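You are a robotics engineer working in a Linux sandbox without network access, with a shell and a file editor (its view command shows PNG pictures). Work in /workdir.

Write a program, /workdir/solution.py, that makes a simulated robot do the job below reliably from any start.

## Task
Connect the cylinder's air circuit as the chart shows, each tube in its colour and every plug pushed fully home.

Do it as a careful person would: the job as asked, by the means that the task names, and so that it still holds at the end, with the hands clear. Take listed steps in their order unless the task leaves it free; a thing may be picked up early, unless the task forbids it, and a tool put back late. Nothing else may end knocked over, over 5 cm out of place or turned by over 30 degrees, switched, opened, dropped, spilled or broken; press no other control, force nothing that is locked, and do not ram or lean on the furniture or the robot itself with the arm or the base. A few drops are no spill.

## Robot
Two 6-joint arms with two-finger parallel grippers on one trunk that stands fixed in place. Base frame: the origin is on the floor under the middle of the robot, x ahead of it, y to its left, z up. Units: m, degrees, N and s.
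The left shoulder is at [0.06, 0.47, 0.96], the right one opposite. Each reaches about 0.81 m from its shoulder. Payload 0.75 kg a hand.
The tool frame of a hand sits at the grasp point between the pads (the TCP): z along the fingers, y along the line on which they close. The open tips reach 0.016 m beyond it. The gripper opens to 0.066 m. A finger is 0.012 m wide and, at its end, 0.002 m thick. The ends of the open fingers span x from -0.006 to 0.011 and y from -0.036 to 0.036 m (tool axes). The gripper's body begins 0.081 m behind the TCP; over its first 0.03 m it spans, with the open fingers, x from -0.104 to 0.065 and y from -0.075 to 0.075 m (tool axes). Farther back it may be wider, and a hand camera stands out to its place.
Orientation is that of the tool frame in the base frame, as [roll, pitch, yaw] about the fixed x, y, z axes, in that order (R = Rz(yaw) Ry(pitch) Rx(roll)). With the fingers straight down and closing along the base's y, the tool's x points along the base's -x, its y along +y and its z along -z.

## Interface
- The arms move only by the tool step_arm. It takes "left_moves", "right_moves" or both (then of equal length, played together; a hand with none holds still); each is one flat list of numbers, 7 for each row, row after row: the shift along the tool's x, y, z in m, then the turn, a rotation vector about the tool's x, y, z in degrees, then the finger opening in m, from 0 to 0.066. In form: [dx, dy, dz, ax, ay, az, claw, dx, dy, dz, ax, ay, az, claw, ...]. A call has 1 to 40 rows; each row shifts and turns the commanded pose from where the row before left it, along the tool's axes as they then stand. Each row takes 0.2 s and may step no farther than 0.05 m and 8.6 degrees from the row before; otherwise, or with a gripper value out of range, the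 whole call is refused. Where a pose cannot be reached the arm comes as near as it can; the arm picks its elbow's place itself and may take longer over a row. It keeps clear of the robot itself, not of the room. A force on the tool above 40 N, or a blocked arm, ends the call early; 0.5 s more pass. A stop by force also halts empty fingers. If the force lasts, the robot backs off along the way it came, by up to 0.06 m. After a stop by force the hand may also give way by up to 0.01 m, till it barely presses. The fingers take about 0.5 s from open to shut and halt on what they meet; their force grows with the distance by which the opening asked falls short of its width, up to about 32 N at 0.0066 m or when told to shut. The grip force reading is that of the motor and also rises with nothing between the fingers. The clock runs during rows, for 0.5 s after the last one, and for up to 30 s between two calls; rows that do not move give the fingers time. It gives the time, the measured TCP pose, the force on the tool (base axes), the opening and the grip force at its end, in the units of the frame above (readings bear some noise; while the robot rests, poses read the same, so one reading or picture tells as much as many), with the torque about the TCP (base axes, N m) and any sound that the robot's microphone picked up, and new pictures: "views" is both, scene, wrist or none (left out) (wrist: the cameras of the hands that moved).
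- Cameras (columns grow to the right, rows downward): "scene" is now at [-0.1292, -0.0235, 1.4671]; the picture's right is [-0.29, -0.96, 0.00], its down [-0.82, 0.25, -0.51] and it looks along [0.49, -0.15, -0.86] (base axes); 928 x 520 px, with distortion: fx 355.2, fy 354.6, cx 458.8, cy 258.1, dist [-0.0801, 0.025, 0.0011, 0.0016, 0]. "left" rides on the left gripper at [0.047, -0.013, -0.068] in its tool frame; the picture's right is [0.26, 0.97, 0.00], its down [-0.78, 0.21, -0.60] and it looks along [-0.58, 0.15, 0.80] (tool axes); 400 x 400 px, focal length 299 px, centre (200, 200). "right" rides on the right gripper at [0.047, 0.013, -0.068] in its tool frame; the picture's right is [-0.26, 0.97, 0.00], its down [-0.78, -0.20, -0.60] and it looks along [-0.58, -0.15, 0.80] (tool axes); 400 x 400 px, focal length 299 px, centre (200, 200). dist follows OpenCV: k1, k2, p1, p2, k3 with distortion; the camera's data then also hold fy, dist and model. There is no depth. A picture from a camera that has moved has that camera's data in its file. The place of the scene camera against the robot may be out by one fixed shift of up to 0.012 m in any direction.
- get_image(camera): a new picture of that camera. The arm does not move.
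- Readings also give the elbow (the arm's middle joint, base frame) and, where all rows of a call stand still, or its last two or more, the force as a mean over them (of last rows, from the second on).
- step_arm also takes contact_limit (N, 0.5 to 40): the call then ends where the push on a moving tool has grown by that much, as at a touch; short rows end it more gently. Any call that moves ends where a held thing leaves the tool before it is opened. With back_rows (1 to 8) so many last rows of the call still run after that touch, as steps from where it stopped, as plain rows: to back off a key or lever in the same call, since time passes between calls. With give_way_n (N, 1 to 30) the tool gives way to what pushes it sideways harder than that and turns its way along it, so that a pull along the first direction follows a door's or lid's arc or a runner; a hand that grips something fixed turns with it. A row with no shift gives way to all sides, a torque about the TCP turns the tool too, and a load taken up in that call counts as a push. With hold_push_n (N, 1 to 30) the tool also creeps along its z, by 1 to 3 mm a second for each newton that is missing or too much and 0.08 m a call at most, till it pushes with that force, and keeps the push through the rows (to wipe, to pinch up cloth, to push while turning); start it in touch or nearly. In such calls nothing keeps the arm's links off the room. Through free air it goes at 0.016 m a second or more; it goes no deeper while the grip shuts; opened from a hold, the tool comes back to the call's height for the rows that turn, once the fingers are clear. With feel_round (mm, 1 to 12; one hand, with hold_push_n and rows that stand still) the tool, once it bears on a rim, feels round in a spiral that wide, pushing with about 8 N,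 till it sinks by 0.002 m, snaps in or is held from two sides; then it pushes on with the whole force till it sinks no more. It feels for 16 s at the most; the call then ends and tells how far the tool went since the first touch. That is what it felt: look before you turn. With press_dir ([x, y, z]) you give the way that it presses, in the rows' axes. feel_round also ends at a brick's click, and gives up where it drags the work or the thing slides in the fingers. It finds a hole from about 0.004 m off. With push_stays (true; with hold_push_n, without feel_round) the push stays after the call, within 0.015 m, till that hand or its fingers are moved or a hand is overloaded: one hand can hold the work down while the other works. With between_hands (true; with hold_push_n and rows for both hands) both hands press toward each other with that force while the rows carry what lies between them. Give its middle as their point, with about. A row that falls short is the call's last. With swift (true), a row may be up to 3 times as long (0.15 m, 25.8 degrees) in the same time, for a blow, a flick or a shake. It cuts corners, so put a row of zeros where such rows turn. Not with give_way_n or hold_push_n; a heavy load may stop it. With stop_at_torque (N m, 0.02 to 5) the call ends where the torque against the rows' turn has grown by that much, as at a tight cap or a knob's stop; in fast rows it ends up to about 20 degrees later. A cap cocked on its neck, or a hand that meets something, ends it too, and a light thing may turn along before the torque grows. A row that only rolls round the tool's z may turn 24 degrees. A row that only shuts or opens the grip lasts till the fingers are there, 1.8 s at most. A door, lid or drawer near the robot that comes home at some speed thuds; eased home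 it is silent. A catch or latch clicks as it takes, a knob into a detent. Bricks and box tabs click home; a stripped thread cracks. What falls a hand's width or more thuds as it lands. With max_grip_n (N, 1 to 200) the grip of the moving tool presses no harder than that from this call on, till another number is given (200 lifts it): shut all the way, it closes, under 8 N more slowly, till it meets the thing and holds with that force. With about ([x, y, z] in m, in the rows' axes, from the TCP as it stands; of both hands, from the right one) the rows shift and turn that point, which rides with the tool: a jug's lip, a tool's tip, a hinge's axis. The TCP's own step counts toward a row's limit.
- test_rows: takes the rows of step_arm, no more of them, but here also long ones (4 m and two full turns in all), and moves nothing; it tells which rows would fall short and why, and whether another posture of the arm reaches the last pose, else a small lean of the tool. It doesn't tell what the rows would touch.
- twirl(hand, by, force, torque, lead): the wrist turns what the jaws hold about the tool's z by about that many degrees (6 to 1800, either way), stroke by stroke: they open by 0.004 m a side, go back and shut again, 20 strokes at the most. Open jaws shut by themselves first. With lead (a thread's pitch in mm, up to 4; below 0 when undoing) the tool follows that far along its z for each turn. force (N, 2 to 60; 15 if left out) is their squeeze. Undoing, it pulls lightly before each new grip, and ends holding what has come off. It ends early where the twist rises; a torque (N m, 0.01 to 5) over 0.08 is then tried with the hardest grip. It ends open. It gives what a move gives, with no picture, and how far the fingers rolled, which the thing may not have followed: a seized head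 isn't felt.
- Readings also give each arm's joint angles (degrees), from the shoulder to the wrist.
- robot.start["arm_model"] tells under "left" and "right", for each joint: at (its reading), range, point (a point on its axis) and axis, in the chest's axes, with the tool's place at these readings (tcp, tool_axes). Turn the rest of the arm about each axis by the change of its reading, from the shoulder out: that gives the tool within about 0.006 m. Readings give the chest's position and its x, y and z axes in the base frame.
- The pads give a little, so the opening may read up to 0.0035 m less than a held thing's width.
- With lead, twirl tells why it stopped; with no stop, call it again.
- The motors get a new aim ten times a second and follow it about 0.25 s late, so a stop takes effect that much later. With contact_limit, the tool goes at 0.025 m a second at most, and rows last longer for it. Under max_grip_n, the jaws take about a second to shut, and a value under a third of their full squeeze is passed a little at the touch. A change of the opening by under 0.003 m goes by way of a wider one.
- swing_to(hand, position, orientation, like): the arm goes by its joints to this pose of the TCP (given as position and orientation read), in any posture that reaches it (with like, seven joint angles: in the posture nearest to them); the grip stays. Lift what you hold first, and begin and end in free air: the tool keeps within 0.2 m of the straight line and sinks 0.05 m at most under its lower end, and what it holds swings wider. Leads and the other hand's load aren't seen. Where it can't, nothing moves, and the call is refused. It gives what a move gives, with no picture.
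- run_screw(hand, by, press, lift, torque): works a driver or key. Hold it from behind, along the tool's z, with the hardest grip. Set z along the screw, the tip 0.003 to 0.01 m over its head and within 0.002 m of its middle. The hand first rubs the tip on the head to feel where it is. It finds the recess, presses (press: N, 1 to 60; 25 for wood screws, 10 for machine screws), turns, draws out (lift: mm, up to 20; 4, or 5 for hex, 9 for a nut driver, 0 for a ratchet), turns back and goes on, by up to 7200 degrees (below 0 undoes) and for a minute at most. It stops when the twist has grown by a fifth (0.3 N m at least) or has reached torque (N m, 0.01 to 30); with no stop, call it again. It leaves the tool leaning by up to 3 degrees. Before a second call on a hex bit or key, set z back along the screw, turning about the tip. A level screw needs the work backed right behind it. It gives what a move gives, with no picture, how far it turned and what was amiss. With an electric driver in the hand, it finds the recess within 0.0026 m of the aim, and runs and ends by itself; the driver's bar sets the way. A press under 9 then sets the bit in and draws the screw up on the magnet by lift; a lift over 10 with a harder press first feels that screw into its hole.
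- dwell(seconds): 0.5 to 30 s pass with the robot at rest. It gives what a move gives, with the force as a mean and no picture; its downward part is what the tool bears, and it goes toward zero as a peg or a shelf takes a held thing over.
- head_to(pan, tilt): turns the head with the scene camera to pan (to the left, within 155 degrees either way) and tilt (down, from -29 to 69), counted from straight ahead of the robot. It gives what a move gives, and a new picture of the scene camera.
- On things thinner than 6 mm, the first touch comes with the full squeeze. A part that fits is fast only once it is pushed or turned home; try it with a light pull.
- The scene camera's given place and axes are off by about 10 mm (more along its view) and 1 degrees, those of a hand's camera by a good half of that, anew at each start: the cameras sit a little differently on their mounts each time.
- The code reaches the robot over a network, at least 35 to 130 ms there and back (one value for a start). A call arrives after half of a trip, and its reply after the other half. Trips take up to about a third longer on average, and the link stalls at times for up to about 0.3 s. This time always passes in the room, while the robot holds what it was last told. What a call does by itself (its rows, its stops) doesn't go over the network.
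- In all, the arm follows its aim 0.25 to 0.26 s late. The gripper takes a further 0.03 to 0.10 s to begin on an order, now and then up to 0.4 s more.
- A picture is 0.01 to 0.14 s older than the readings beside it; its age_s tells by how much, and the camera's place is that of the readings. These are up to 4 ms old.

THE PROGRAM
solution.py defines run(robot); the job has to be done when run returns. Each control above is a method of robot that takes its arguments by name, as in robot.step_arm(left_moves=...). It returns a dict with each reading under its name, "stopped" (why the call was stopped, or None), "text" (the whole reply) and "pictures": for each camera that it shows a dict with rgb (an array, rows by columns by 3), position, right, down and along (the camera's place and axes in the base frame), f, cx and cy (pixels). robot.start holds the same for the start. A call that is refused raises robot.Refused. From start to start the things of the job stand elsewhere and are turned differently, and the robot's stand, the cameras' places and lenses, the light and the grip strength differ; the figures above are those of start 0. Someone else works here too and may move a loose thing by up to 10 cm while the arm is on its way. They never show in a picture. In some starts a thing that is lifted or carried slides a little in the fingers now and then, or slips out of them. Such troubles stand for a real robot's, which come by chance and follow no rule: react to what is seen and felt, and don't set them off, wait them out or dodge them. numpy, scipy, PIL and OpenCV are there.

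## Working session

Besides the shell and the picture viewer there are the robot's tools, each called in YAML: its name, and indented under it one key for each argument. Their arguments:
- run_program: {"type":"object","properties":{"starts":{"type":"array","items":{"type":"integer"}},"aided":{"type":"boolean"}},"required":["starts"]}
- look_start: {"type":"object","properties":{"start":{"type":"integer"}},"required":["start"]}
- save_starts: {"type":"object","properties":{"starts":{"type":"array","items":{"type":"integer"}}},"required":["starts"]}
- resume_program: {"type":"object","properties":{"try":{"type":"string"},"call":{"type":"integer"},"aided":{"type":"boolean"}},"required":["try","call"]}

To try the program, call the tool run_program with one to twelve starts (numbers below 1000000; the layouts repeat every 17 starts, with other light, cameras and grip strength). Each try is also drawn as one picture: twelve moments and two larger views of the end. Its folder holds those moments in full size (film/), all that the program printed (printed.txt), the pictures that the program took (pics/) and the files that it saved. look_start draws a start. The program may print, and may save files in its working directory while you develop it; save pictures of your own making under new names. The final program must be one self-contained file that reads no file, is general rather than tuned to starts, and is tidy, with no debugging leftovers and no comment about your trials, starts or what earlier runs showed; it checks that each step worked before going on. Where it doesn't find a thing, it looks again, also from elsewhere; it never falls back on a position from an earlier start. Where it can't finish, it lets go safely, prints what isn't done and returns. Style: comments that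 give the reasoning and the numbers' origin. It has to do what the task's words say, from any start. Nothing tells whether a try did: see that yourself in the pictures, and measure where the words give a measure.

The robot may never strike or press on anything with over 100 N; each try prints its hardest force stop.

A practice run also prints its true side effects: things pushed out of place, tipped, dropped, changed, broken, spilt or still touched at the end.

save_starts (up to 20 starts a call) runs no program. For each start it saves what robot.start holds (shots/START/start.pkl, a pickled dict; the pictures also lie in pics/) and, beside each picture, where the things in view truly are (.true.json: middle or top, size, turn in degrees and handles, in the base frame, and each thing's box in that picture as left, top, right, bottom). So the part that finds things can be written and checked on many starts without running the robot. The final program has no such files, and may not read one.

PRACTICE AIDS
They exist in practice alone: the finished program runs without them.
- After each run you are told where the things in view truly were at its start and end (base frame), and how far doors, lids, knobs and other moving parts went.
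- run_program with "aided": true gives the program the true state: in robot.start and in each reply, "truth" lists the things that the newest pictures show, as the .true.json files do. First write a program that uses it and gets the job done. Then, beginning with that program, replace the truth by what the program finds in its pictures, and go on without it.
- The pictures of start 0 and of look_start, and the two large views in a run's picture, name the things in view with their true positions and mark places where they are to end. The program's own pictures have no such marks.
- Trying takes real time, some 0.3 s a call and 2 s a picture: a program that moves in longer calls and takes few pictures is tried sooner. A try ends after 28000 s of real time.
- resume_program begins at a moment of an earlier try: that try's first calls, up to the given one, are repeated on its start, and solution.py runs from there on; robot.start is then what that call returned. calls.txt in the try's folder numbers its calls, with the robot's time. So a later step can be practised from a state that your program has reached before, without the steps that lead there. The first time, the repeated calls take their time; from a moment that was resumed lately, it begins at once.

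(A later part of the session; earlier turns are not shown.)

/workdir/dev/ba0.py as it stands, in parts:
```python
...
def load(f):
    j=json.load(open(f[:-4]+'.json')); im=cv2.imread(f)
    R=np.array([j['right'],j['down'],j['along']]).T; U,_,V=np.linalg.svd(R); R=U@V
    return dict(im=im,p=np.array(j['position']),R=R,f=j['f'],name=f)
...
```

View /tmp/m.png

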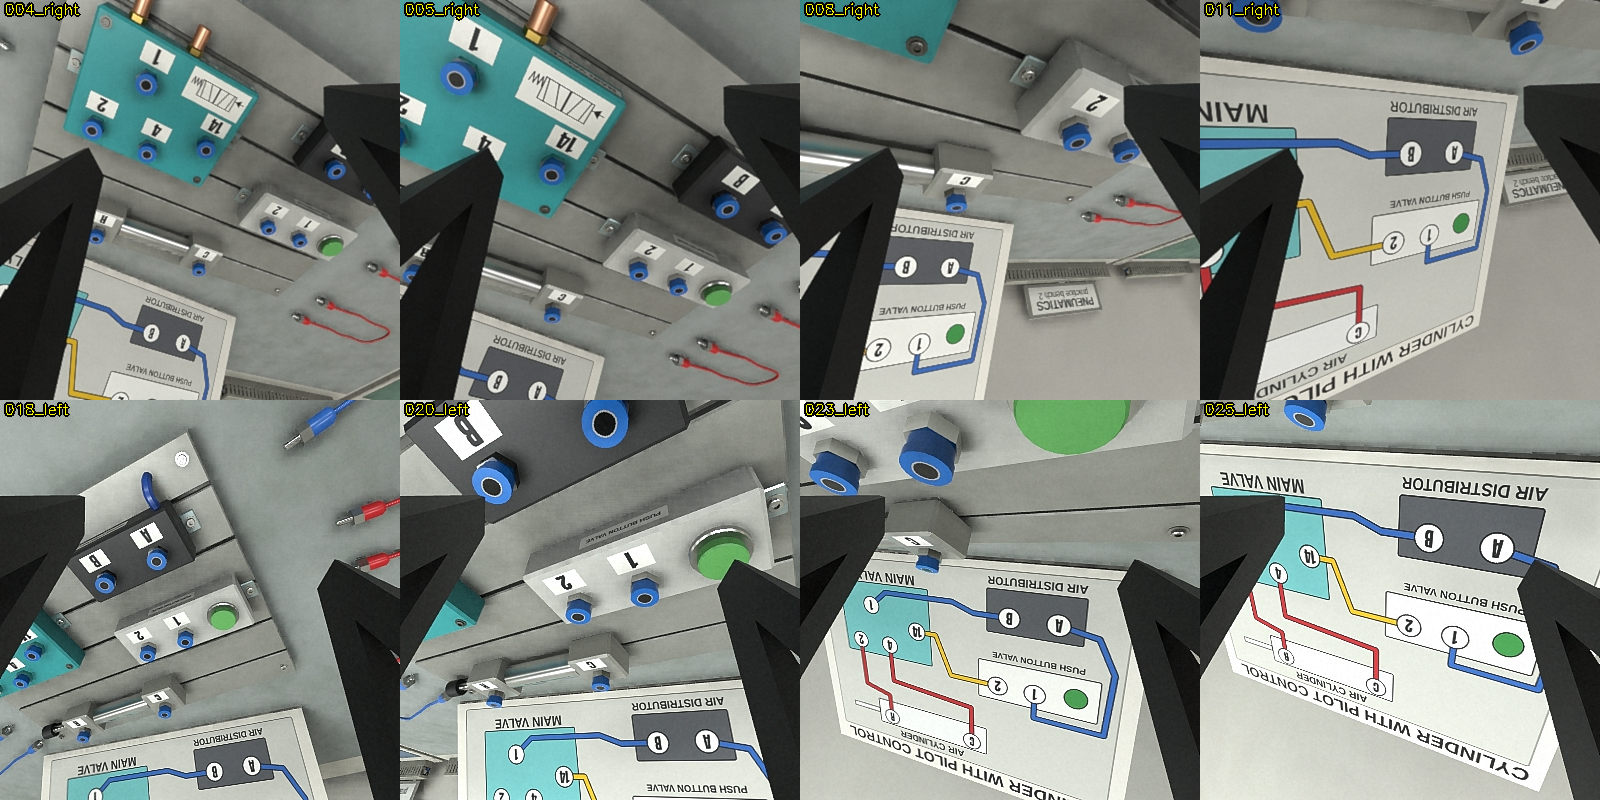

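```bash
cd /workdir; ls; ls dev dev/parts runs; cat dev/parts/10_geometry.py; cat dev/parts/20_arm.py; cat dev/build.sh; cat dev/devhooks.py
```

```text
__pycache__
dev
pics
runs
shots
solution.py
start0
dev:
ba0.py
ba1.py
base0.py
build.sh
devhooks.py
mont.py
parts
plot.py

dev/parts:
10_geometry.py
20_arm.py

runs:
002_start0
003_start0
004_start0
005_start0
006_start0
007_start0
008_start0
008_start5
009_start0
010_start0
010_start7
011_start0
011_start17
011_start34
012_start0
import cv2
import numpy as np
from scipy.optimize import least_squares
from scipy.spatial.transform import Rotation

UP = np.array([0.0, 0.0, 1.0])


def unit(v):
    return v / np.linalg.norm(v, axis=-1, keepdims=True)


def rot_y(degrees):
    c, s = np.cos(np.radians(degrees)), np.sin(np.radians(degrees))
    return np.array([[c, 0, s], [0, 1, 0], [-s, 0, c]])


def rot_z(degrees):
    c, s = np.cos(np.radians(degrees)), np.sin(np.radians(degrees))
    return np.array([[c, -s, 0], [s, c, 0], [0, 0, 1]])


def rot_about(vector):
    """Rotation matrix of a rotation vector in radians."""
    return cv2.Rodrigues(np.asarray(vector, float))[0]


def bearing(v):
    return np.degrees(np.arctan2(v[1], v[0]))


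def heading(degrees):
    return rot_z(degrees)[:, 0]


def angle_between(a, b):
    return np.degrees(np.arccos(np.clip(unit(a) @ unit(b), -1, 1)))


def leaning(azimuth, lean):
    """Tool axes with the fingers leaning from straight down toward an azimuth, camera underneath."""
    return rot_z(azimuth) @ rot_y(180 - lean)


# Link lengths and joint ranges from robot.start["arm_model"]; its third joint is fixed and left out.
UPPER_ARM, ELBOW_CRANK, FOREARM, HAND = 0.3059, 11.31, 0.300, 0.1997
SHOULDER = {"left": np.array([0.06, 0.47, 0.96]), "right": np.array([0.06, -0.47, 0.96])}
MIRROR = {"left": np.array([-1, 1, 1, -1, 1, -1]), "right": np.ones(6)}
JOINT_LOW = np.array([-170, -98, 24, -168, -100, -170])
JOINT_HIGH = np.array([170, 67, 168, 168, 121, 170])
# How far the joints yield to a load, N m per radian: measured as torque against the lag of the readings.
STIFFNESS = np.array([290, 230, 200, 40, 140, 40.0])


def forward(hand, joints):
    """TCP, tool axes, elbow and wrist at these joint angles."""
    q = joints * MIRROR[hand]
    axes = rot_z(q[0])
    elbow = SHOULDER[hand] + (axes @ rot_y(q[1] + ELBOW_CRANK))[:, 2] * UPPER_ARM
    axes = axes @ rot_y(q[1] + q[2])
    wrist = elbow + axes[:, 2] * FOREARM
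    axes = axes @ rot_z(q[3]) @ rot_y(q[4]) @ rot_z(q[5])
    return wrist + axes[:, 2] * HAND, axes, elbow, wrist


def inverse(hand, place, axes, near=None):
    """Joint angles for a pose, of the two wrist postures the one nearer to `near`; None if out of reach."""
    reach = place - axes[:, 2] * HAND - SHOULDER[hand]
    d = np.linalg.norm(reach)
    if not 0.05 < d < UPPER_ARM + FOREARM:
        return None
    bend = np.degrees(np.arccos((d * d - UPPER_ARM**2 - FOREARM**2) / (2 * UPPER_ARM * FOREARM)))
    rise = np.degrees(np.arccos(reach[2] / d) - np.arccos((d * d + UPPER_ARM**2 - FOREARM**2) / (2 * d * UPPER_ARM)))
    m = (rot_z(bearing(reach)) @ rot_y(rise + bend)).T @ axes
    roll, pitch = bearing(m[:, 2]), np.degrees(np.arccos(np.clip(m[2, 2], -1, 1)))
    spin = bearing(((rot_z(roll) @ rot_y(pitch)).T @ m)[:, 0])
    found = []
    for wrist in ((roll, pitch, spin), (roll + 180, -pitch, spin + 180)):
        q = np.array([bearing(reach), rise - ELBOW_CRANK, bend + ELBOW_CRANK, *wrist]) * MIRROR[hand]
        q[3:] = (q[3:] + 180) % 360 - 180
        if np.all((JOINT_LOW <= q) & (q <= JOINT_HIGH)):
            found.append(q)
    near = np.zeros(6) if near is None else near
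    return min(found, key=lambda q: np.abs(q - near)[3:].sum() + abs(q[3]), default=None)


def jacobian(hand, joints):
    """Shift of the TCP (rows 0-2) and turn of the tool (rows 3-5) for each radian of each joint."""
    place, axes = forward(hand, joints)[:2]
    columns = []
    for step in np.eye(6) * 0.01:
        p, a = forward(hand, joints + step)[:2]
        columns.append(np.r_[p - place, cv2.Rodrigues(a @ axes.T)[0].ravel()] / np.radians(0.01))
    return np.array(columns).T


def with_wrist_fixed(hand, joints, place):
    """These joint angles with the first three changed so that the TCP is at `place`."""
    q = joints.copy()
    for _ in range(12):
        miss = place - forward(hand, q)[0]
        if np.linalg.norm(miss) < 1e-5:
            break
        q[:3] += np.clip(np.degrees(np.linalg.lstsq(jacobian(hand, q)[:3, :3], miss, rcond=0.02)[0]), -8, 8)
        q = np.clip(q, JOINT_LOW, JOINT_HIGH)
    return q


class Arm:
    """One arm, moved by its joints so that their friction and give can be allowed for.

    A joint only starts to turn once its aim leads it by the friction's dead band. So each aim
    is the wanted angle, plus that lead toward the side the joint is to turn to, plus a bias
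    (sag and the like) that is learned from where each free move came to rest.
    """

    def __init__(self, robot, hand):
        self.robot, self.hand = robot, hand
        self.bias, self.side = np.zeros(6), np.zeros(6)
        self.wanted = np.delete(robot.start[hand + "_joint angles"], 2).astype(float)
        self.read(robot.start)
        self.opening = self.gap
        self.command, self.aim = (self.place, self.axes), self.joints

    def read(self, reply):
        h = self.hand
        self.reply = reply
        self.place = np.array(reply[h + "_position"])
        self.axes = Rotation.from_euler("xyz", reply[h + "_orientation"], degrees=True).as_matrix()
        self.gap = reply[h + "_finger_gap"]
        self.force = np.array(reply[h + "_force"])
        q = np.delete(reply[h + "_joint angles"], 2).astype(float)
        # With the wrist nearly straight its two roll joints trade angles freely; that is no error.
        if np.abs(q - self.wanted)[[3, 5]].max() < 15:
            q[[3, 5]] = self.wanted[[3, 5]]
        # The joint readings are rounded to 0.1 degrees, 1 mm at the hand; the TCP's reading is finer.
        self.joints = with_wrist_fixed(h, q, self.place)

    def dead_band(self, joints):
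        """Lead at which each joint starts to turn, in degrees; the shoulder's grows with its load."""
        lever = np.linalg.norm((forward(self.hand, joints)[3] - SHOULDER[self.hand])[:2])
        return np.array([0.1, 2.1 * lever, 0.25, 0.0, 0.15, 0.0])

    def send(self, aims, **options):
        """Plays joint aims as rows of step_arm; False if the robot stopped early.

        The robot rounds rows to 0.1 mm and 0.01 degrees. They are rounded here first, so that
        the commanded pose, from which each row starts, stays known.
        """
        rows = []
        place, axes = self.command
        for aim in aims:
            goal, goal_axes = forward(self.hand, aim)[:2]
            turn = np.degrees(np.linalg.norm(cv2.Rodrigues(axes.T @ goal_axes)[0]))
            for left in range(int(1 + max(np.linalg.norm(goal - place) / 0.049, turn / 8.5)), 0, -1):
                shift = np.round((goal - place) @ axes / left, 4)
                turn = np.round(np.degrees(cv2.Rodrigues(axes.T @ goal_axes)[0].ravel()) / left, 2)
                rows.append([*shift, *turn, self.opening])
                place, axes = place + axes @ shift, axes @ rot_about(np.radians(turn))
        self.command, self.aim = (place, axes), aims[-1]
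        for first in range(0, len(rows), 40):
            moves = {self.hand + "_moves": [float(x) for row in rows[first:first + 40] for x in row]}
            self.read(self.robot.step_arm(**moves, **options))
            if self.reply["stopped"]:
                self.command, self.aim = (self.place, self.axes), self.joints
                return False
        return True

    def follow(self, path, push=None, **options):
        """Moves through joint angles. With `push` (N, base axes) the hand ends pressing so on what it meets."""
        aims, anchor = [], self.joints.copy()
        for q in path:
            turning = np.abs(q - anchor) > [0.03, 0.12, 0.06, 0.1, 0.1, 0.1]
            self.side[turning] = np.sign(q - anchor)[turning]
            anchor[turning] = q[turning]
            aims.append(q + self.bias + self.side * self.dead_band(q))
        if push is not None:
            aims[-1] = aims[-1] + np.degrees(jacobian(self.hand, path[-1])[:3].T @ push / STIFFNESS)
        self.wanted = path[-1]
        done = self.send(aims, **options)
        if done and push is None:
            self.bias = np.clip(self.bias + (self.wanted - self.joints) * [1, 1, 1, 0, 0.5, 0], -3, 3)
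        return done

    def path_to(self, place, goal, start=None, step=0.025):
        """Joint path on which the TCP goes straight to `place` while the wrist joints turn evenly to those of `goal`."""
        q = self.joints if start is None else start
        begin, wrist = forward(self.hand, q)[0], q[3:].copy()
        n = int(1 + max(np.linalg.norm(place - begin) / step, np.linalg.norm(goal[3:] - wrist) / 6))
        path = []
        for i in range(1, n + 1):
            q = with_wrist_fixed(self.hand, np.r_[q[:3], wrist + (goal[3:] - wrist) * i / n], begin + (place - begin) * i / n)
            path.append(q)
        return path

    def travel(self, place, axes, step=0.025, **options):
        goal = inverse(self.hand, place, axes, self.joints)
        return self.follow(self.path_to(place, goal, step=step), **options)

    def nearby(self, place, turn=(0, 0, 0)):
        """Joint angles for a place close by, with the tool turned a little from how it was last wanted.

        The solution is damped, as the wrist is often nearly straight, where it cannot yaw.
        """
        q = self.wanted.copy()
        axes = rot_about(turn) @ forward(self.hand, q)[1]
        for _ in range(3):
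            j = jacobian(self.hand, q) * np.array([1, 1, 1, 0.1, 0.1, 0.1])[:, None]
            p, a = forward(self.hand, q)[:2]
            miss = np.r_[place - p, 0.1 * cv2.Rodrigues(axes @ a.T)[0].ravel()]
            q += np.degrees(np.linalg.solve(j.T @ j + 0.02**2 * np.eye(6), j.T @ miss))
        return with_wrist_fixed(self.hand, np.clip(q, JOINT_LOW, JOINT_HIGH), place)

    def settle(self, place, across=0.0007, height=0.0015, tries=5):
        """Small moves until the TCP reads within these distances of `place`."""
        for _ in range(tries):
            miss = place - self.place
            if np.hypot(*miss[:2]) < across and abs(miss[2]) < height:
                break
            # Reversing the shoulder for a small error of height would spoil more than it mends.
            self.follow([self.nearby(place - UP * miss[2] * (abs(miss[2]) < height))])


#!/bin/bash
# build.sh [experiment.py]
cd /workdir/dev
if [ -n "$1" ]; then cat parts/*.py devhooks.py "$1" > ../solution.py; else cat parts/*.py > ../solution.py; fi
python3 -m py_compile ../solution.py

# ---- development only ----
import pickle, time, os
LOG=[]
def near(r,name,p):
    c=[t for t in r.get('truth',[]) if t['name']==name]
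    return min(c,key=lambda t:np.linalg.norm(np.array(t['centre'])-p)) if c else None
def plugs(r,col): return [(t['centre'],t.get('yaw'),t.get('tilt')) for t in r.get('truth',[]) if t['name']==col+' tube plug']
def said(r): return [l for l in r['text'].split('\n') if not l.startswith(('left','right','chest','head','t:'))]
def mm(v): return (np.asarray(v)*1000).round(1)
class Spy:
    """logs every call"""
    def __init__(s,robot): s._r=robot; s.start=robot.start; s.Refused=robot.Refused; s.n=0; s.log=[]
    def __getattr__(s,name):
        f=getattr(s._r,name)
        def g(**kw):
            r=f(**kw); s.n+=1
            s.log.append((s.n,name,kw,{k:v for k,v in r.items() if k!='pictures'}))
            if r.get('stopped'): print('!! call',s.n,name,'t',r['t'],'stopped:',r['stopped'],[ (r[h+'_position'],r[h+'_force'],r[h+'_joint angles']) for h in ('left','right') if h+'_moves' in kw])
            for l in r['text'].split('\n'):
                if l.startswith('heard'): print('   call',s.n,l)
            return r
        return g
    def dump(s): pickle.dump(s.log,open('log.pkl','wb'))
```

View /workdir/start0/pics/000_scene.png

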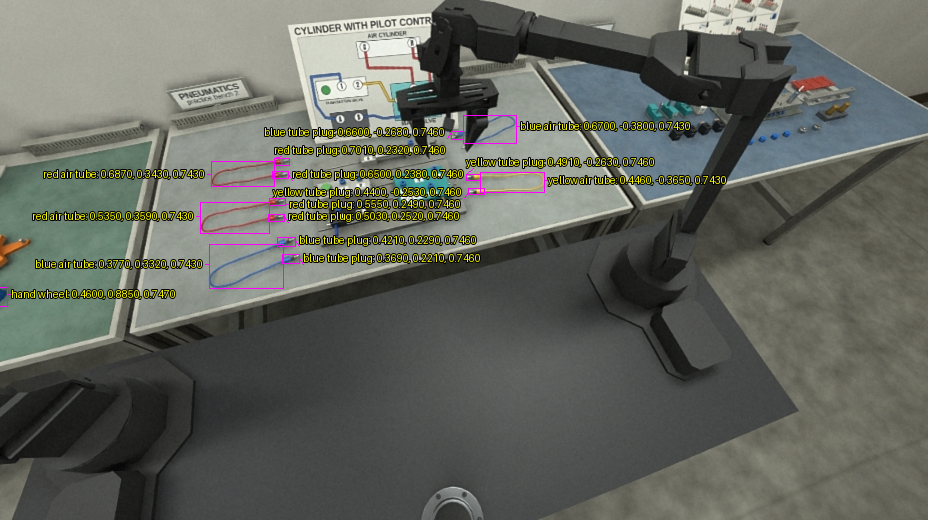

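```bash
cd /workdir; ls shots/0 shots/0/pics; python3 -c "
import json
d=json.load(open('shots/0/pics/000_scene.true.json'))
for t in (d if isinstance(d,list) else d.get('things',d)): print(t)
"; ls runs/003_start0 runs/003_start0/pics runs/012_start0/pics runs/009_start0/pics; cat dev/base0.py | head -120
```

```text
shots/0:
pics
start.pkl

shots/0/pics:
000_left.json
000_left.png
000_left.true.json
000_right.json
000_right.png
000_right.true.json
000_scene.json
000_scene.png
000_scene.true.json
{'name': 'blue air tube', 'centre': [0.377, 0.332, 0.743], 'corners': [[0.346, 0.398, 0.742], [0.367, 0.238, 0.746], [0.418, 0.246, 0.746], [0.382, 0.406, 0.742]], 'top_z': 0.746, 'box': [209, 244, 283, 288]}
{'name': 'blue tube plug', 'centre': [0.369, 0.221, 0.746], 'size': [0.015, 0.013, 0.039], 'yaw': 9.0, 'tilt': 90, 'foot_top_z': [0.737, 0.756], 'box': [282, 254, 299, 263]}
{'name': 'blue tube plug', 'centre': [0.421, 0.229, 0.746], 'size': [0.015, 0.013, 0.039], 'yaw': 9.0, 'tilt': 90, 'foot_top_z': [0.737, 0.756], 'box': [277, 237, 295, 246]}
{'name': 'blue air tube', 'centre': [0.67, -0.38, 0.743], 'corners': [[0.617, -0.301, 0.746], [0.676, -0.457, 0.742], [0.715, -0.441, 0.742], [0.666, -0.285, 0.746]], 'top_z': 0.746, 'box': [463, 115, 516, 143]}
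{'name': 'blue tube plug', 'centre': [0.611, -0.284, 0.746], 'size': [0.015, 0.013, 0.039], 'yaw': 18.0, 'tilt': 90, 'foot_top_z': [0.737, 0.756]}
{'name': 'blue tube plug', 'centre': [0.66, -0.268, 0.746], 'size': [0.015, 0.013, 0.039], 'yaw': 18.0, 'tilt': 90, 'foot_top_z': [0.737, 0.756], 'box': [451, 131, 463, 139]}
{'name': 'yellow air tube', 'centre': [0.446, -0.365, 0.743], 'corners': [[0.415, -0.43, 0.742], [0.455, -0.44, 0.742], [0.488, -0.28, 0.746], [0.437, -0.271, 0.746]], 'top_z': 0.746, 'box': [480, 172, 544, 192]}
{'name': 'yellow tube plug', 'centre': [0.44, -0.253, 0.746], 'size': [0.015, 0.013, 0.039], 'yaw': -10.0, 'tilt': 90, 'foot_top_z': [0.737, 0.756], 'box': [468, 188, 484, 194]}
{'name': 'yellow tube plug', 'centre': [0.491, -0.263, 0.746], 'size': [0.015, 0.013, 0.039], 'yaw': -10.0, 'tilt': 90, 'foot_top_z': [0.737, 0.756], 'box': [466, 174, 480, 180]}
{'name': 'red air tube', 'centre': [0.687, 0.343, 0.743], 'corners': [[0.652, 0.255, 0.746], [0.703, 0.249, 0.746], [0.713, 0.414, 0.742], [0.676, 0.422, 0.742]], 'top_z': 0.746, 'box': [211, 161, 274, 186]}
{'name': 'red tube plug', 'centre': [0.65, 0.238, 0.746], 'size': [0.015, 0.013, 0.039], 'yaw': -6.0, 'tilt': 90, 'foot_top_z': [0.737, 0.756], 'box': [272, 171, 288, 178]}
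{'name': 'red tube plug', 'centre': [0.701, 0.232, 0.746], 'size': [0.015, 0.013, 0.039], 'yaw': -6.0, 'tilt': 90, 'foot_top_z': [0.737, 0.756], 'box': [274, 158, 289, 165]}
{'name': 'red air tube', 'centre': [0.535, 0.359, 0.743], 'corners': [[0.504, 0.269, 0.746], [0.556, 0.266, 0.746], [0.557, 0.431, 0.742], [0.521, 0.437, 0.742]], 'top_z': 0.746, 'box': [200, 202, 269, 233]}
{'name': 'red tube plug', 'centre': [0.503, 0.252, 0.746], 'size': [0.015, 0.013, 0.039], 'yaw': -4.0, 'tilt': 90, 'foot_top_z': [0.737, 0.756], 'box': [268, 214, 284, 221]}
{'name': 'red tube plug', 'centre': [0.555, 0.249, 0.746], 'size': [0.015, 0.013, 0.039], 'yaw': -4.0, 'tilt': 90, 'foot_top_z': [0.737, 0.756], 'box': [269, 198, 285, 205]}
{'name': 'hand wheel', 'centre': [0.46, 0.885, 0.747], 'size': [0.042, 0.042, 0.014], 'yaw': -90.0, 'tilt': 0, 'foot_top_z': [0.74, 0.754], 'box': [-11, 287, 7, 306]}
runs/003_start0:
calls.txt
film
film.png
log.pkl
pics
printed.txt
solution.py

runs/003_start0/pics:
000_left.json
000_left.png
000_right.json
000_right.png
000_scene.json
000_scene.png
003_scene.json
003_scene.png
004_right.json
004_right.png
005_right.json
005_right.png
006_right.json
006_right.png
008_right.json
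008_right.png
009_right.json
009_right.png
010_right.json
010_right.png
011_right.json
011_right.png
013_right.json
013_right.png
014_right.json
014_right.png
015_right.json
015_right.png
018_left.json
018_left.png
019_left.json
019_left.png
020_left.json
020_left.png
022_left.json
022_left.png
023_left.json
023_left.png
024_left.json
024_left.png
025_left.json
025_left.png
027_left.json
027_left.png
031_right.json
031_right.png
031_scene.json
031_scene.png
032_right.json
032_right.png
032_scene.json
032_scene.png
033_right.json
033_right.png
034_right.json
034_right.png
035_right.json
035_right.png
036_right.json
036_right.png
037_right.json
037_right.png
039_right.json
039_right.png
039_scene.json
039_scene.png
040_right.json
040_right.png
040_scene.json
040_scene.png
041_right.json
041_right.png
041_scene.json
041_scene.png
042_right.json
042_right.png
042_scene.json
042_scene.png
043_left.json
043_left.png
044_right.json
044_right.png
044_scene.json
044_scene.png
045_left.json
045_left.png

runs/009_start0/pics:
000_left.json
000_left.png
000_right.json
000_right.png
000_scene.json
000_scene.png
001_scene.json
001_scene.png
008_right.json
008_right.png
016_right.json
016_right.png
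021_scene.json
021_scene.png
023_scene.json
023_scene.png
025_scene.json
025_scene.png
027_scene.json
027_scene.png
030_scene.json
030_scene.png
032_scene.json
032_scene.png
033_right.json
033_right.png
036_right.json
036_right.png
037_right.json
037_right.png
047_right.json
047_right.png
051_right.json
051_right.png
058_right.json
058_right.png
063_right.json
063_right.png
072_right.json
072_right.png
076_right.json
076_right.png
084_right.json
084_right.png
089_right.json
089_right.png
095_right.json
095_right.png
100_right.json
100_right.png
109_right.json
109_right.png
113_right.json
113_right.png
122_right.json
122_right.png
127_right.json
127_right.png
136_right.json
136_right.png
140_right.json
140_right.png
149_right.json
149_right.png
154_right.json
154_right.png
162_right.json
162_right.png
167_right.json
167_right.png
176_right.json
176_right.png
179_right.json
179_right.png
184_right.json
184_right.png
188_right.json
188_right.png
196_right.json
196_right.png
201_right.json
201_right.png
209_right.json
209_right.png
214_right.json
214_right.png
221_right.json
221_right.png
226_right.json
226_right.png

runs/012_start0/pics:
035_right.json
035_right.png
038_right.json
038_right.png
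045_right.json
045_right.png
052_right.json
052_right.png
060_right.json
060_right.png
062_right.json
062_right.png
065_right.json
065_right.png
import numpy as np, cv2, pickle, time, os
from scipy.spatial.transform import Rotation as Rot
def rpy(o): return Rot.from_euler('xyz', o, degrees=True).as_matrix()
def pose(r, h): return np.array(r[h+'_position']), rpy(r[h+'_orientation'])
def rows_to(p, R, p1, R1, gap, step=0.03, turn=6.0):
    rv = Rot.from_matrix(R.T @ R1).as_rotvec()
    n = int(max(1, np.ceil(np.linalg.norm(p1-p)/step), np.ceil(np.degrees(np.linalg.norm(rv))/turn)))
    out = []
    for i in range(n):
        Ri = R @ Rot.from_rotvec(rv*i/n).as_matrix()
        out.append([*(Ri.T @ (p1-p)/n), *np.degrees(rv/n), gap])
    return out
def Rz(a): return Rot.from_euler('z', a, degrees=True).as_matrix()
def Ry(a): return Rot.from_euler('y', a, degrees=True).as_matrix()
def Rx(a): return Rot.from_euler('x', a, degrees=True).as_matrix()
DOWN = np.diag([-1., 1, -1])
LOG=[]
class Arm:
    def __init__(s, robot, h):
        s.robot, s.h = robot, h
        s.p, s.R = pose(robot.start, h); s.gap = 0.066
    def go(s, p, R, gap=None, views=None, step=0.03, turn=6.0, tag='', **kw):
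        if gap is not None: s.gap = gap
        p = np.array(p, float)
        rows = rows_to(s.p, s.R, p, R, s.gap, step, turn)
        while rows:
            part, rows = rows[:40], rows[40:]
            a = {s.h+'_moves': [float(x) for r in part for x in r]}
            if views and not rows: a['views'] = views
            t=time.time()
            r = s.robot.step_arm(**a, **kw)
        s.p, s.R = p, R
        mp, mR = pose(r, s.h)
        print(tag, s.h, 'cmd', p.round(4), 'err mm', ((mp-p)*1000).round(1), 'rot', np.degrees(Rot.from_matrix(mR@R.T).as_rotvec()).round(1), 'F', r[s.h+'_force'], 'gap', r[s.h+'_finger_gap'], r['stopped'], 't', r['t'], 'real %.1f'%(time.time()-t), r[s.h+'_joint angles'])
        LOG.append((tag,p,R,r))
        return r
L1, A1, L2, L3 = 0.3059, np.degrees(np.arctan2(0.06,0.3)), 0.300, 0.1997
def fk(h, q):
    s = 1 if h=='right' else -1
    S = np.array([0.06,-0.47*s,0.96])
    R = Rz(s*q[0])
    E = S + R @ Ry(q[1]+A1) @ [0,0,L1]
    R = R @ Ry(q[1]+q[3])
    W = E + R @ [0,0,L2]
    R = R @ Rz(s*q[4]) @ Ry(q[5]) @ Rz(s*q[6])
    return W + R @ [0,0,L3], R, E, W
def ik(h, p, R, flip=False):
    s = 1 if h=='right' else -1
    S = np.array([0.06,-0.47*s,0.96])
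    w = p - R[:,2]*L3 - S
    az = np.degrees(np.arctan2(w[1], w[0])); d = np.linalg.norm(w)
    if d >= L1+L2: return None
    e = np.degrees(np.arccos((d*d-L1*L1-L2*L2)/(2*L1*L2)))
    a = np.degrees(np.arctan2(np.hypot(w[0],w[1]), w[2]) - np.arccos((d*d+L1*L1-L2*L2)/(2*d*L1)))
    q2, q4 = a-A1, e+A1
    M = (Rz(az) @ Ry(q2+q4)).T @ R
    q5, q6, q7 = Rot.from_matrix(M).as_euler('ZYZ', degrees=True)
    if flip: q5, q6, q7 = (q5+360)%360-180, -q6, (q7+360)%360-180
    return np.array([s*az, q2, 0, q4, s*q5, q6, s*q7])
def tool(az, tilt):
    """fingers lean tilt degrees from straight down toward azimuth az, camera on the under side"""
    return Rz(az) @ Ry(180-tilt)
SH={'left':np.array([0.06,0.47,0.96]),'right':np.array([0.06,-0.47,0.96])}
def azi(h,p): return np.degrees(np.arctan2(p[1]-SH[h][1],p[0]-SH[h][0]))
def unit(az): return np.array([np.cos(np.radians(az)),np.sin(np.radians(az)),0])
def place(h,p,q):
    q=q.copy()
    for _ in range(20):
        P=fk(h,q)[0]
        if np.linalg.norm(p-P)<1e-6: break
        J=np.array([(fk(h,q+0.01*np.eye(7)[j])[0]-P)/0.01 for j in (0,1,3)]).T
        q[[0,1,3]]+=np.clip(np.linalg.solve(J,p-P),-10,10)
    return q
def chain(poses,gap):
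    out=[]
    for (p,R),(p1,R1) in zip(poses,poses[1:]):
        out.append([*(R.T@(p1-p)),*np.degrees(Rot.from_matrix(R.T@R1).as_rotvec()),gap])
    return out
class JArm(Arm):
    def __init__(s,robot,h):
        Arm.__init__(s,robot,h); s.q=ik(h,s.p,s.R); s.r=robot.start
    def send(s,poses,tag='',views=None,quiet=False,**kw):
        rows=chain([(s.p,s.R)]+poses,s.gap); t=time.time()
        while rows:
            part, rows = rows[:40], rows[40:]
            a = {s.h+'_moves': [float(x) for r in part for x in r]}
            if views and not rows: a['views'] = views
            r = s.robot.step_arm(**a, **kw)
        s.p,s.R=poses[-1]; s.r=r
        mp,mR=pose(r,s.h)
        if not quiet: print(tag,s.h[0],'cmd',s.p.round(4),'err',((mp-s.p)*1000).round(1),'dq',(np.array(r[s.h+'_joint angles'])-s.q).round(1)[[0,1,3,4,5,6]],'F',r[s.h+'_force'],'gap',r[s.h+'_finger_gap'],r['stopped'] or '','t',r['t'],'real %.1f'%(time.time()-t),s.q.round(0)[[0,1,3,4,5,6]])
        LOG.append((tag,s.h,s.q.copy(),s.p,s.R,{k:v for k,v in r.items()}))
        return r
    def branch(s,p,R):
        c=[ik(s.h,p,R,f) for f in (0,1)]
        c=[q for q in c if abs(q[4])<170 and abs(q[6])<172 and -100<q[5]<122]
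        return min(c,key=lambda q:np.abs(q-s.q).sum()+abs(q[4]))
    def travel(s,p,R,gap=None,**kw):
        if gap is not None: s.gap=gap
        p=np.array(p,float); q1=s.branch(p,R); q=s.q.copy(); q0=q.copy()
        n=int(max(1,np.ceil(np.linalg.norm(p-s.p)/0.025),np.ceil(np.abs(q1-q0)[4:].sum()/6)))
        poses=[]
        for i in range(1,n+1):
            q[4:]=q0[4:]+(q1-q0)[4:]*i/n
            q=place(s.h,s.p+(p-s.p)*i/n,q); poses.append(fk(s.h,q)[:2])
        s.q=q
        return s.send(poses,**kw)
    def line(s,p,R=None,gap=None,step=0.01,still=0,**kw):
        if gap is not None: s.gap=gap
        R=s.R if R is None else R; p=np.array(p,float)
        rv=Rot.from_matrix(s.R.T@R).as_rotvec()
        n=int(max(1,np.ceil(np.linalg.norm(p-s.p)/step-1e-9),np.ceil(np.degrees(np.linalg.norm(rv))/6)))
        s.q=s.branch(p,R)
        return s.send([(s.p+(p-s.p)*i/n,s.R@Rot.from_rotvec(rv*i/n).as_matrix()) for i in range(1,n+1)]+[(p,R)]*still,**kw)
def near(r,name,p):
    c=[t for t in r['truth'] if t['name']==name]
    return min(c,key=lambda t:np.linalg.norm(np.array(t['centre'])-p)) if c else None
def show(r,col):
    print('    ',[(t['centre'],t.get('yaw'),t.get('tilt'),t.get('foot_top_z')) for t in r['truth'] if t['name']==col+' tube plug'])
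JI=[0,1,3,4,5,6]
```

```bash
cd /workdir; cat dev/mont.py dev/ba1.py; cat solution.py | sed -n '/development only/,$p'; cat runs/003_start0/calls.txt | head -60; cat runs/003_start0/pics/$(ls runs/003_start0/pics | grep json | head -3 | tail -1)
```

```text
import sys, cv2, numpy as np, os
def mont(files, out, cols=4, scale=1.0):
    ims=[]
    for f in files:
        im=cv2.imread(f) if isinstance(f,str) else f
        if scale!=1: im=cv2.resize(im,None,fx=scale,fy=scale,interpolation=cv2.INTER_CUBIC if scale>1 else cv2.INTER_AREA)
        if isinstance(f,str):
            im=im.copy(); cv2.putText(im,os.path.basename(f)[:-4],(4,14),0,0.5,(0,0,0),3); cv2.putText(im,os.path.basename(f)[:-4],(4,14),0,0.5,(0,255,255),1)
        ims.append(im)
    H=max(i.shape[0] for i in ims); W=max(i.shape[1] for i in ims)
    cols=min(cols,len(ims)); rows=(len(ims)+cols-1)//cols
    M=np.zeros((rows*H,cols*W,3),np.uint8)
    for k,im in enumerate(ims): M[k//cols*H:k//cols*H+im.shape[0],k%cols*W:k%cols*W+im.shape[1]]=im
    cv2.imwrite(out,M)
if __name__=='__main__':
    mont(sys.argv[3:], '/tmp/m.png', int(sys.argv[1]), float(sys.argv[2]))
import sys; sys.path.insert(0,'/workdir/dev')
from ba0 import *
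obs={
'002_start0/pics/005_right':dict(M1=(261.6,123.8),M4=(295.4,172.8),M2=(247.6,184),R=(306.3,281.9)),
'002_start0/pics/006_right':dict(M1=(279.4,101.1),M4=(331.5,177.6),M2=(257.3,194.4),R=(344.6,340.5)),
'002_start0/pics/009_right':dict(M1=(245.5,114.1),M4=(303,195.4),M2=(224.4,212.2),R=(322.2,372.4)),
'002_start0/pics/016_right':dict(M1=(246.3,92.4),M4=(297.7,164.7),M2=(220.5,183.1),R=(292.1,269.7)),
'003_start0/pics/004_right':dict(M1=(145.5,84.8),M2=(91.3,130.4),M14=(205.6,150.3),M4=(146.3,154.4),B=(336.4,171.7),P2=(268.8,230.1),R=(94.9,238.9),P1=(299.6,243.4),C=(198.5,272.5)),
'003_start0/pics/005_right':dict(M1=(55.7,79.3),M14=(151.2,174.8),B=(327.5,209.5),A=(375.9,236.3),P2=(238.7,274.9),P1=(278.8,290.6),C=(152,318.9)),
'003_start0/pics/006_right':dict(M14=(77.2,53.3),P2=(217.7,196.6),P1=(265.1,212.5),C=(119.7,250.5)),
'003_start0/pics/018_left':dict(A=(155.9,161.2),B=(103.7,185.3),P1=(184.8,242.1),M14=(31.2,255.7),P2=(146.7,256.2),M4=(19.7,284),C=(164.9,314.6)),
'003_start0/pics/019_left':dict(A=(198,156.2),B=(119.9,194.9),P1=(233.4,269.3),P2=(180,288.6),M14=(23.8,292.5),M4=(12,326.6),C=(200.2,357.8)),
'003_start0/pics/020_left':dict(A=(204.2,23.3),B=(91.2,86.6),P1=(244.3,198.1),P2=(177.5,216.7)),
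}
P0=dict(M1=[.45,-.15],M2=[.503,-.174],M4=[.5,-.128],M14=[.474,-.08],R=[.62,-.135],C=[.62,-.015],P2=[.525,.02],P1=[.525,.06],B=[.44,.035],A=[.44,.087])
names=list(P0)
cams=[load('/workdir/runs/'+k+'.png') for k in obs]
# sleeves: centroid of the coloured sleeve, 10 mm behind the plug's middle
plugs=[((.369,.221),-81),((.421,.229),-81),((.611,-.284),108),((.66,-.268),108),((.44,-.253),80),((.491,-.263),80),((.65,.238),-96),((.701,.232),-96),((.503,.252),-94),((.555,.249),-94)]
def sleeves(im):
    f=im.astype(np.float32); mx=f.max(2); mn=f.min(2)
    return ((mx-mn)>0.45*mx)&(mx>60)
def unpack(x):
    P={n:x[3*i:3*i+3] for i,n in enumerate(names)}
    cs=[]
    for i,c in enumerate(cams):
        v=x[30+6*i:36+6*i]; cs.append(dict(c,p=c['p']+v[:3],R=Rot.from_rotvec(v[3:]).as_matrix()@c['R']))
    return P,cs
extra={'002_start0/pics/005_right':[],}
def res(x):
    P,cs=unpack(x); r=[]
    for c,o in zip(cs,obs.values()):
        for n,uv in o.items(): r+=list((proj(c,P[n])[0]-uv)/0.3)
    v=x[30:].reshape(-1,6); r+=list(v[:,:3].ravel()/0.008)+list(v[:,3:].ravel()/0.05)
    # the board is square to the table
    for a,b in (('A','B'),('P1','P2'),('M2','M4'),('M1','M4'),('M14','M4'),('C','R')): r.append((P[a][2]-P[b][2])/0.0001)
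    return np.array(r)
x0=np.r_[np.array([P0[n]+[.795] for n in names]).ravel(),np.zeros(6*len(cams))]
s=least_squares(res,x0)
P,cs=unpack(s.x)
print(np.sqrt(np.mean(s.fun**2)))
for n in names: print(n,(P[n]*1000).round(1),((P[n]-P['M14'])*1000).round(1))
v=s.x[30:].reshape(-1,6)
for k,a in zip(obs,v): print(k,(a[:3]*1000).round(1),np.degrees(a[3:]).round(1))
out=[]
for c in cs:
    im=cv2.resize(c['im'],None,fx=2,fy=2,interpolation=cv2.INTER_CUBIC)
    for (x,y),a in plugs:
        d=np.array([np.cos(np.radians(a)),np.sin(np.radians(a)),0]); 
        for t in (-0.0195,0,0.0195):
            u=proj(c,np.array([x,y,.7465])+t*d)[0]; cv2.circle(im,tuple((u*2+0.5).astype(int)),2,(255,0,255),-1)
    out.append(im)
from mont import mont
mont([out[i] for i in (0,1,4,5,6,7)],'/tmp/m.png',3,0.8)
anch=[(0,4,(234/1.6,221/1.6)),(0,5,(242/1.6,296/1.6)),(0,2,(260/1.6,453/1.6)),(0,3,(297/1.6,503/1.6)),(1,4,((817-640)/1.6,204/1.6)),(1,5,((830-640)/1.6,310/1.6)),(1,2,((857-640)/1.6,526/1.6)),(1,3,((915-640)/1.6,594/1.6)),(7,1,((1778-1280)/1.6,(687-640)/1.6)),(7,8,((1862-1280)/1.6,(820-640)/1.6))]
def res2(x):
    P,cs=unpack(x); r=list(res(x))
    for ci,pi,uv in anch: r+=list((proj(cs[ci],[*plugs[pi][0],.7465])[0]-np.array(uv)+0.2)/1.2)
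    for n in ('A','P1','C'): r.append((P[n][2]-P['M14'][2])/0.0005)
    return np.array(r)
s=least_squares(res2,s.x); P,cs=unpack(s.x)
print(np.sqrt(np.mean(s.fun**2)), s.fun[-23:].round(1))
for n in names: print(n,(P[n]*1000).round(1),((P[n]-P['M14'])*1000).round(1).tolist())
v=s.x[30:].reshape(-1,6)
for k,a in zip(obs,v): print(k,(a[:3]*1000).round(1),np.degrees(a[3:]).round(1))
# ---- development only ----
import pickle, time, os
LOG=[]
def near(r,name,p):
    c=[t for t in r.get('truth',[]) if t['name']==name]
    return min(c,key=lambda t:np.linalg.norm(np.array(t['centre'])-p)) if c else None
def plugs(r,col): return [(t['centre'],t.get('yaw'),t.get('tilt')) for t in r.get('truth',[]) if t['name']==col+' tube plug']
def said(r): return [l for l in r['text'].split('\n') if not l.startswith(('left','right','chest','head','t:'))]
def mm(v): return (np.asarray(v)*1000).round(1)
class Spy:
    """logs every call"""
    def __init__(s,robot): s._r=robot; s.start=robot.start; s.Refused=robot.Refused; s.n=0; s.log=[]
    def __getattr__(s,name):
        f=getattr(s._r,name)
        def g(**kw):
            r=f(**kw); s.n+=1
            s.log.append((s.n,name,kw,{k:v for k,v in r.items() if k!='pictures'}))
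            if r.get('stopped'): print('!! call',s.n,name,'t',r['t'],'stopped:',r['stopped'],[ (r[h+'_position'],r[h+'_force'],r[h+'_joint angles']) for h in ('left','right') if h+'_moves' in kw])
            for l in r['text'].split('\n'):
                if l.startswith('heard'): print('   call',s.n,l)
            return r
        return g
    def dump(s): pickle.dump(s.log,open('log.pkl','wb'))
def run(robot):
    robot=Spy(robot)
    R=Arm(robot,'right')
    port=np.array([0.481,-0.074,0.791]); th=50
    TI=leaning(bearing(port-SHOULDER['right']),th+2)
    rad=heading(bearing(port-SHOULDER['right'])); tan=np.cross(UP,rad)
    R.opening=0
    R.travel(R.place+[0,0,0.02],TI); R.travel(R.place+[0,0,-0.02],TI)
    def cen():
        r=robot.get_image(camera='right'); t=near(r,'yellow tube plug',port); return np.array(t['centre']),t['tilt'],t['yaw']
    off=[]
    for i in range(3):
        c,ti,ya=cen(); off.append(c-R.place); print(mm(c-port),ti,ya)
        R.settle(port+[0,0,0.024+0.002*(2-i)]-np.mean(off,0))
    off=np.mean(off,0)
    def st(tag):
        e=R.place+off-port; c,ti,ya=cen(); d=c-port
        print(tag,'t',R.reply['t'],'read (%.1f %.1f %.1f) true (%.1f %.1f %.0f) tilt %d'%(e@rad*1e3,e@tan*1e3,e[2]*1e3,d@rad*1e3,d@tan*1e3,d[2]*1e3,ti),R.force,said(R.reply))
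    a,b=-2,2
    goal=port-off+(a*rad+b*tan)/1000
    R.settle(goal+[0,0,0.022]); st('hover')
    R.follow([R.nearby(goal+[0,0,0.019])],push=-1*UP); st('touch')
    d=R.command[1].T@-UP
    R.read(robot.step_arm(right_moves=[0,0,0,0,0,0,0]*5,hold_push_n=5,feel_round=4,press_dir=[float(x) for x in d])); st('feel')
    robot.dump()
1 2.0 s step_arm
2 4.8 s step_arm
3 6.0 s head_to
4 9.2 s step_arm
5 10.4 s step_arm
6 11.6 s step_arm
7 12.8 s step_arm
8 14.0 s step_arm
9 15.2 s step_arm
10 16.6 s step_arm
11 18.0 s step_arm
12 20.4 s step_arm
13 21.6 s step_arm
14 24.8 s step_arm
15 28.4 s step_arm
16 29.6 s step_arm
17 30.8 s step_arm
18 32.0 s step_arm
19 33.2 s step_arm
20 34.5 s step_arm
21 35.8 s step_arm
22 37.6 s step_arm
23 40.1 s step_arm
24 42.3 s step_arm
25 44.6 s step_arm
26 45.7 s step_arm
27 46.9 s step_arm
28 47.9 s step_arm
29 48.9 s step_arm
30 49.9 s step_arm
31 50.9 s step_arm
32 51.9 s step_arm
33 53.6 s step_arm
34 56.3 s step_arm
35 59.1 s step_arm
36 59.2 s get_image
37 60.2 s step_arm
38 60.3 s get_image
{"position": [-0.1292, -0.0235, 1.4671], "right": [-0.2894, -0.9572, 0.0], "down": [-0.823, 0.2488, -0.5107], "along": [0.4889, -0.1478, -0.8597], "f": 355.2, "cx": 458.8, "cy": 258.1, "fy": 354.6, "dist": [-0.0801, 0.025, 0.0011, 0.0016, 0], "model": "radial", "age_s": 0.031}
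```

```bash
cd /workdir; python3 dev/mont.py 4 1 runs/003_start0/pics/0{04,05,06,09}_right.png runs/003_start0/pics/0{18,19,20,22}_left.png runs/009_start0/pics/0{08,16,33,37}_right.png; cp /tmp/m.png /tmp/m1.png; python3 dev/mont.py 2 1 runs/003_start0/pics/003_scene.png runs/009_start0/pics/0{01,21,25,30,32}_scene.png; cp /tmp/m.png /tmp/m2.png; cat runs/009_start0/solution.py | sed -n '/^def run/,$p'
```

```text
def run(robot):
    L,R=Arm(robot,'left'),Arm(robot,'right')
    robot.head_to(pan=0,tilt=48)
    th=50
    T=tpick(robot,R,(0.44,-0.253),80,'yellow',th)
    R.travel(np.array([0.42,-0.25,1.13]),T)
    port=np.array([0.481,-0.074,0.791])
    TI=leaning(bearing(port-SHOULDER['right']),th)
    R.travel(np.array([0.34,0.12,1.13]),TI); 
    r=robot.get_image(camera='scene'); print(plugs(r,'yellow'))
    for p in ([0.33,0.10,1.06],[0.33,0.0,0.95],[0.35,-0.06,0.9],port+[0,0,0.08],port+[0,0,0.04]):
        R.travel(np.array(p),TI); r=robot.get_image(camera='scene'); print(p,mm(R.place-p),plugs(r,'yellow'))
    rad=heading(bearing(port-SHOULDER['right'])); tan=np.cross(UP,rad)
    def cen():
        r=robot.get_image(camera='right'); t=near(r,'yellow tube plug',port); return np.array(t['centre']),t['tilt'],t['yaw']
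    off=[]
    for i in range(3):
        c,ti,ya=cen(); off.append(c-R.place); print(mm(c-port),ti,ya)
        R.settle(port+[0,0,0.024+0.002*(2-i)]-np.mean(off,0))
    off=np.mean(off,0)
    for a,b in [(x,0) for x in (0,1,2,3,4,-1,-2,-3,-4)]+[(0,x) for x in (1,2,3,-1,-2,-3)]:
        goal=port-off+(a*rad+b*tan)/1000
        R.follow([R.shifted(np.array([0,0,goal[2]+0.031-R.place[2]]))])
        t0=R.reply['t']
        R.settle(goal+[0,0,0.023]); e=R.place-goal
        c,ti,ya=cen(); d=c-port
        s='off %d %d settle %.1fs e(%.1f %.1f %.1f) true (%.1f %.1f %.0f) tilt %d |'%(a,b,R.reply['t']-t0,e@rad*1e3,e@tan*1e3,e[2]*1e3,d@rad*1e3,d@tan*1e3,d[2]*1e3,ti)
        q=R.shifted(goal+[0,0,0.018]-R.place)
        for F in (0,2,4):
            R.follow([q],push=-F*UP); e=R.place-goal
            s+=' F%d (%.1f %.1f %.1f) %.1f%s'%(F,e@rad*1e3,e@tan*1e3,e[2]*1e3,R.force[2],said(R.reply) or '')
            if e[2]<0.015: break
        c,ti,ya=cen(); d=c-port
        print(s,'true (%.1f %.1f %.0f) tilt %d'%(d@rad*1e3,d@tan*1e3,d[2]*1e3,ti))
        R.follow([q],push=0*UP)
```

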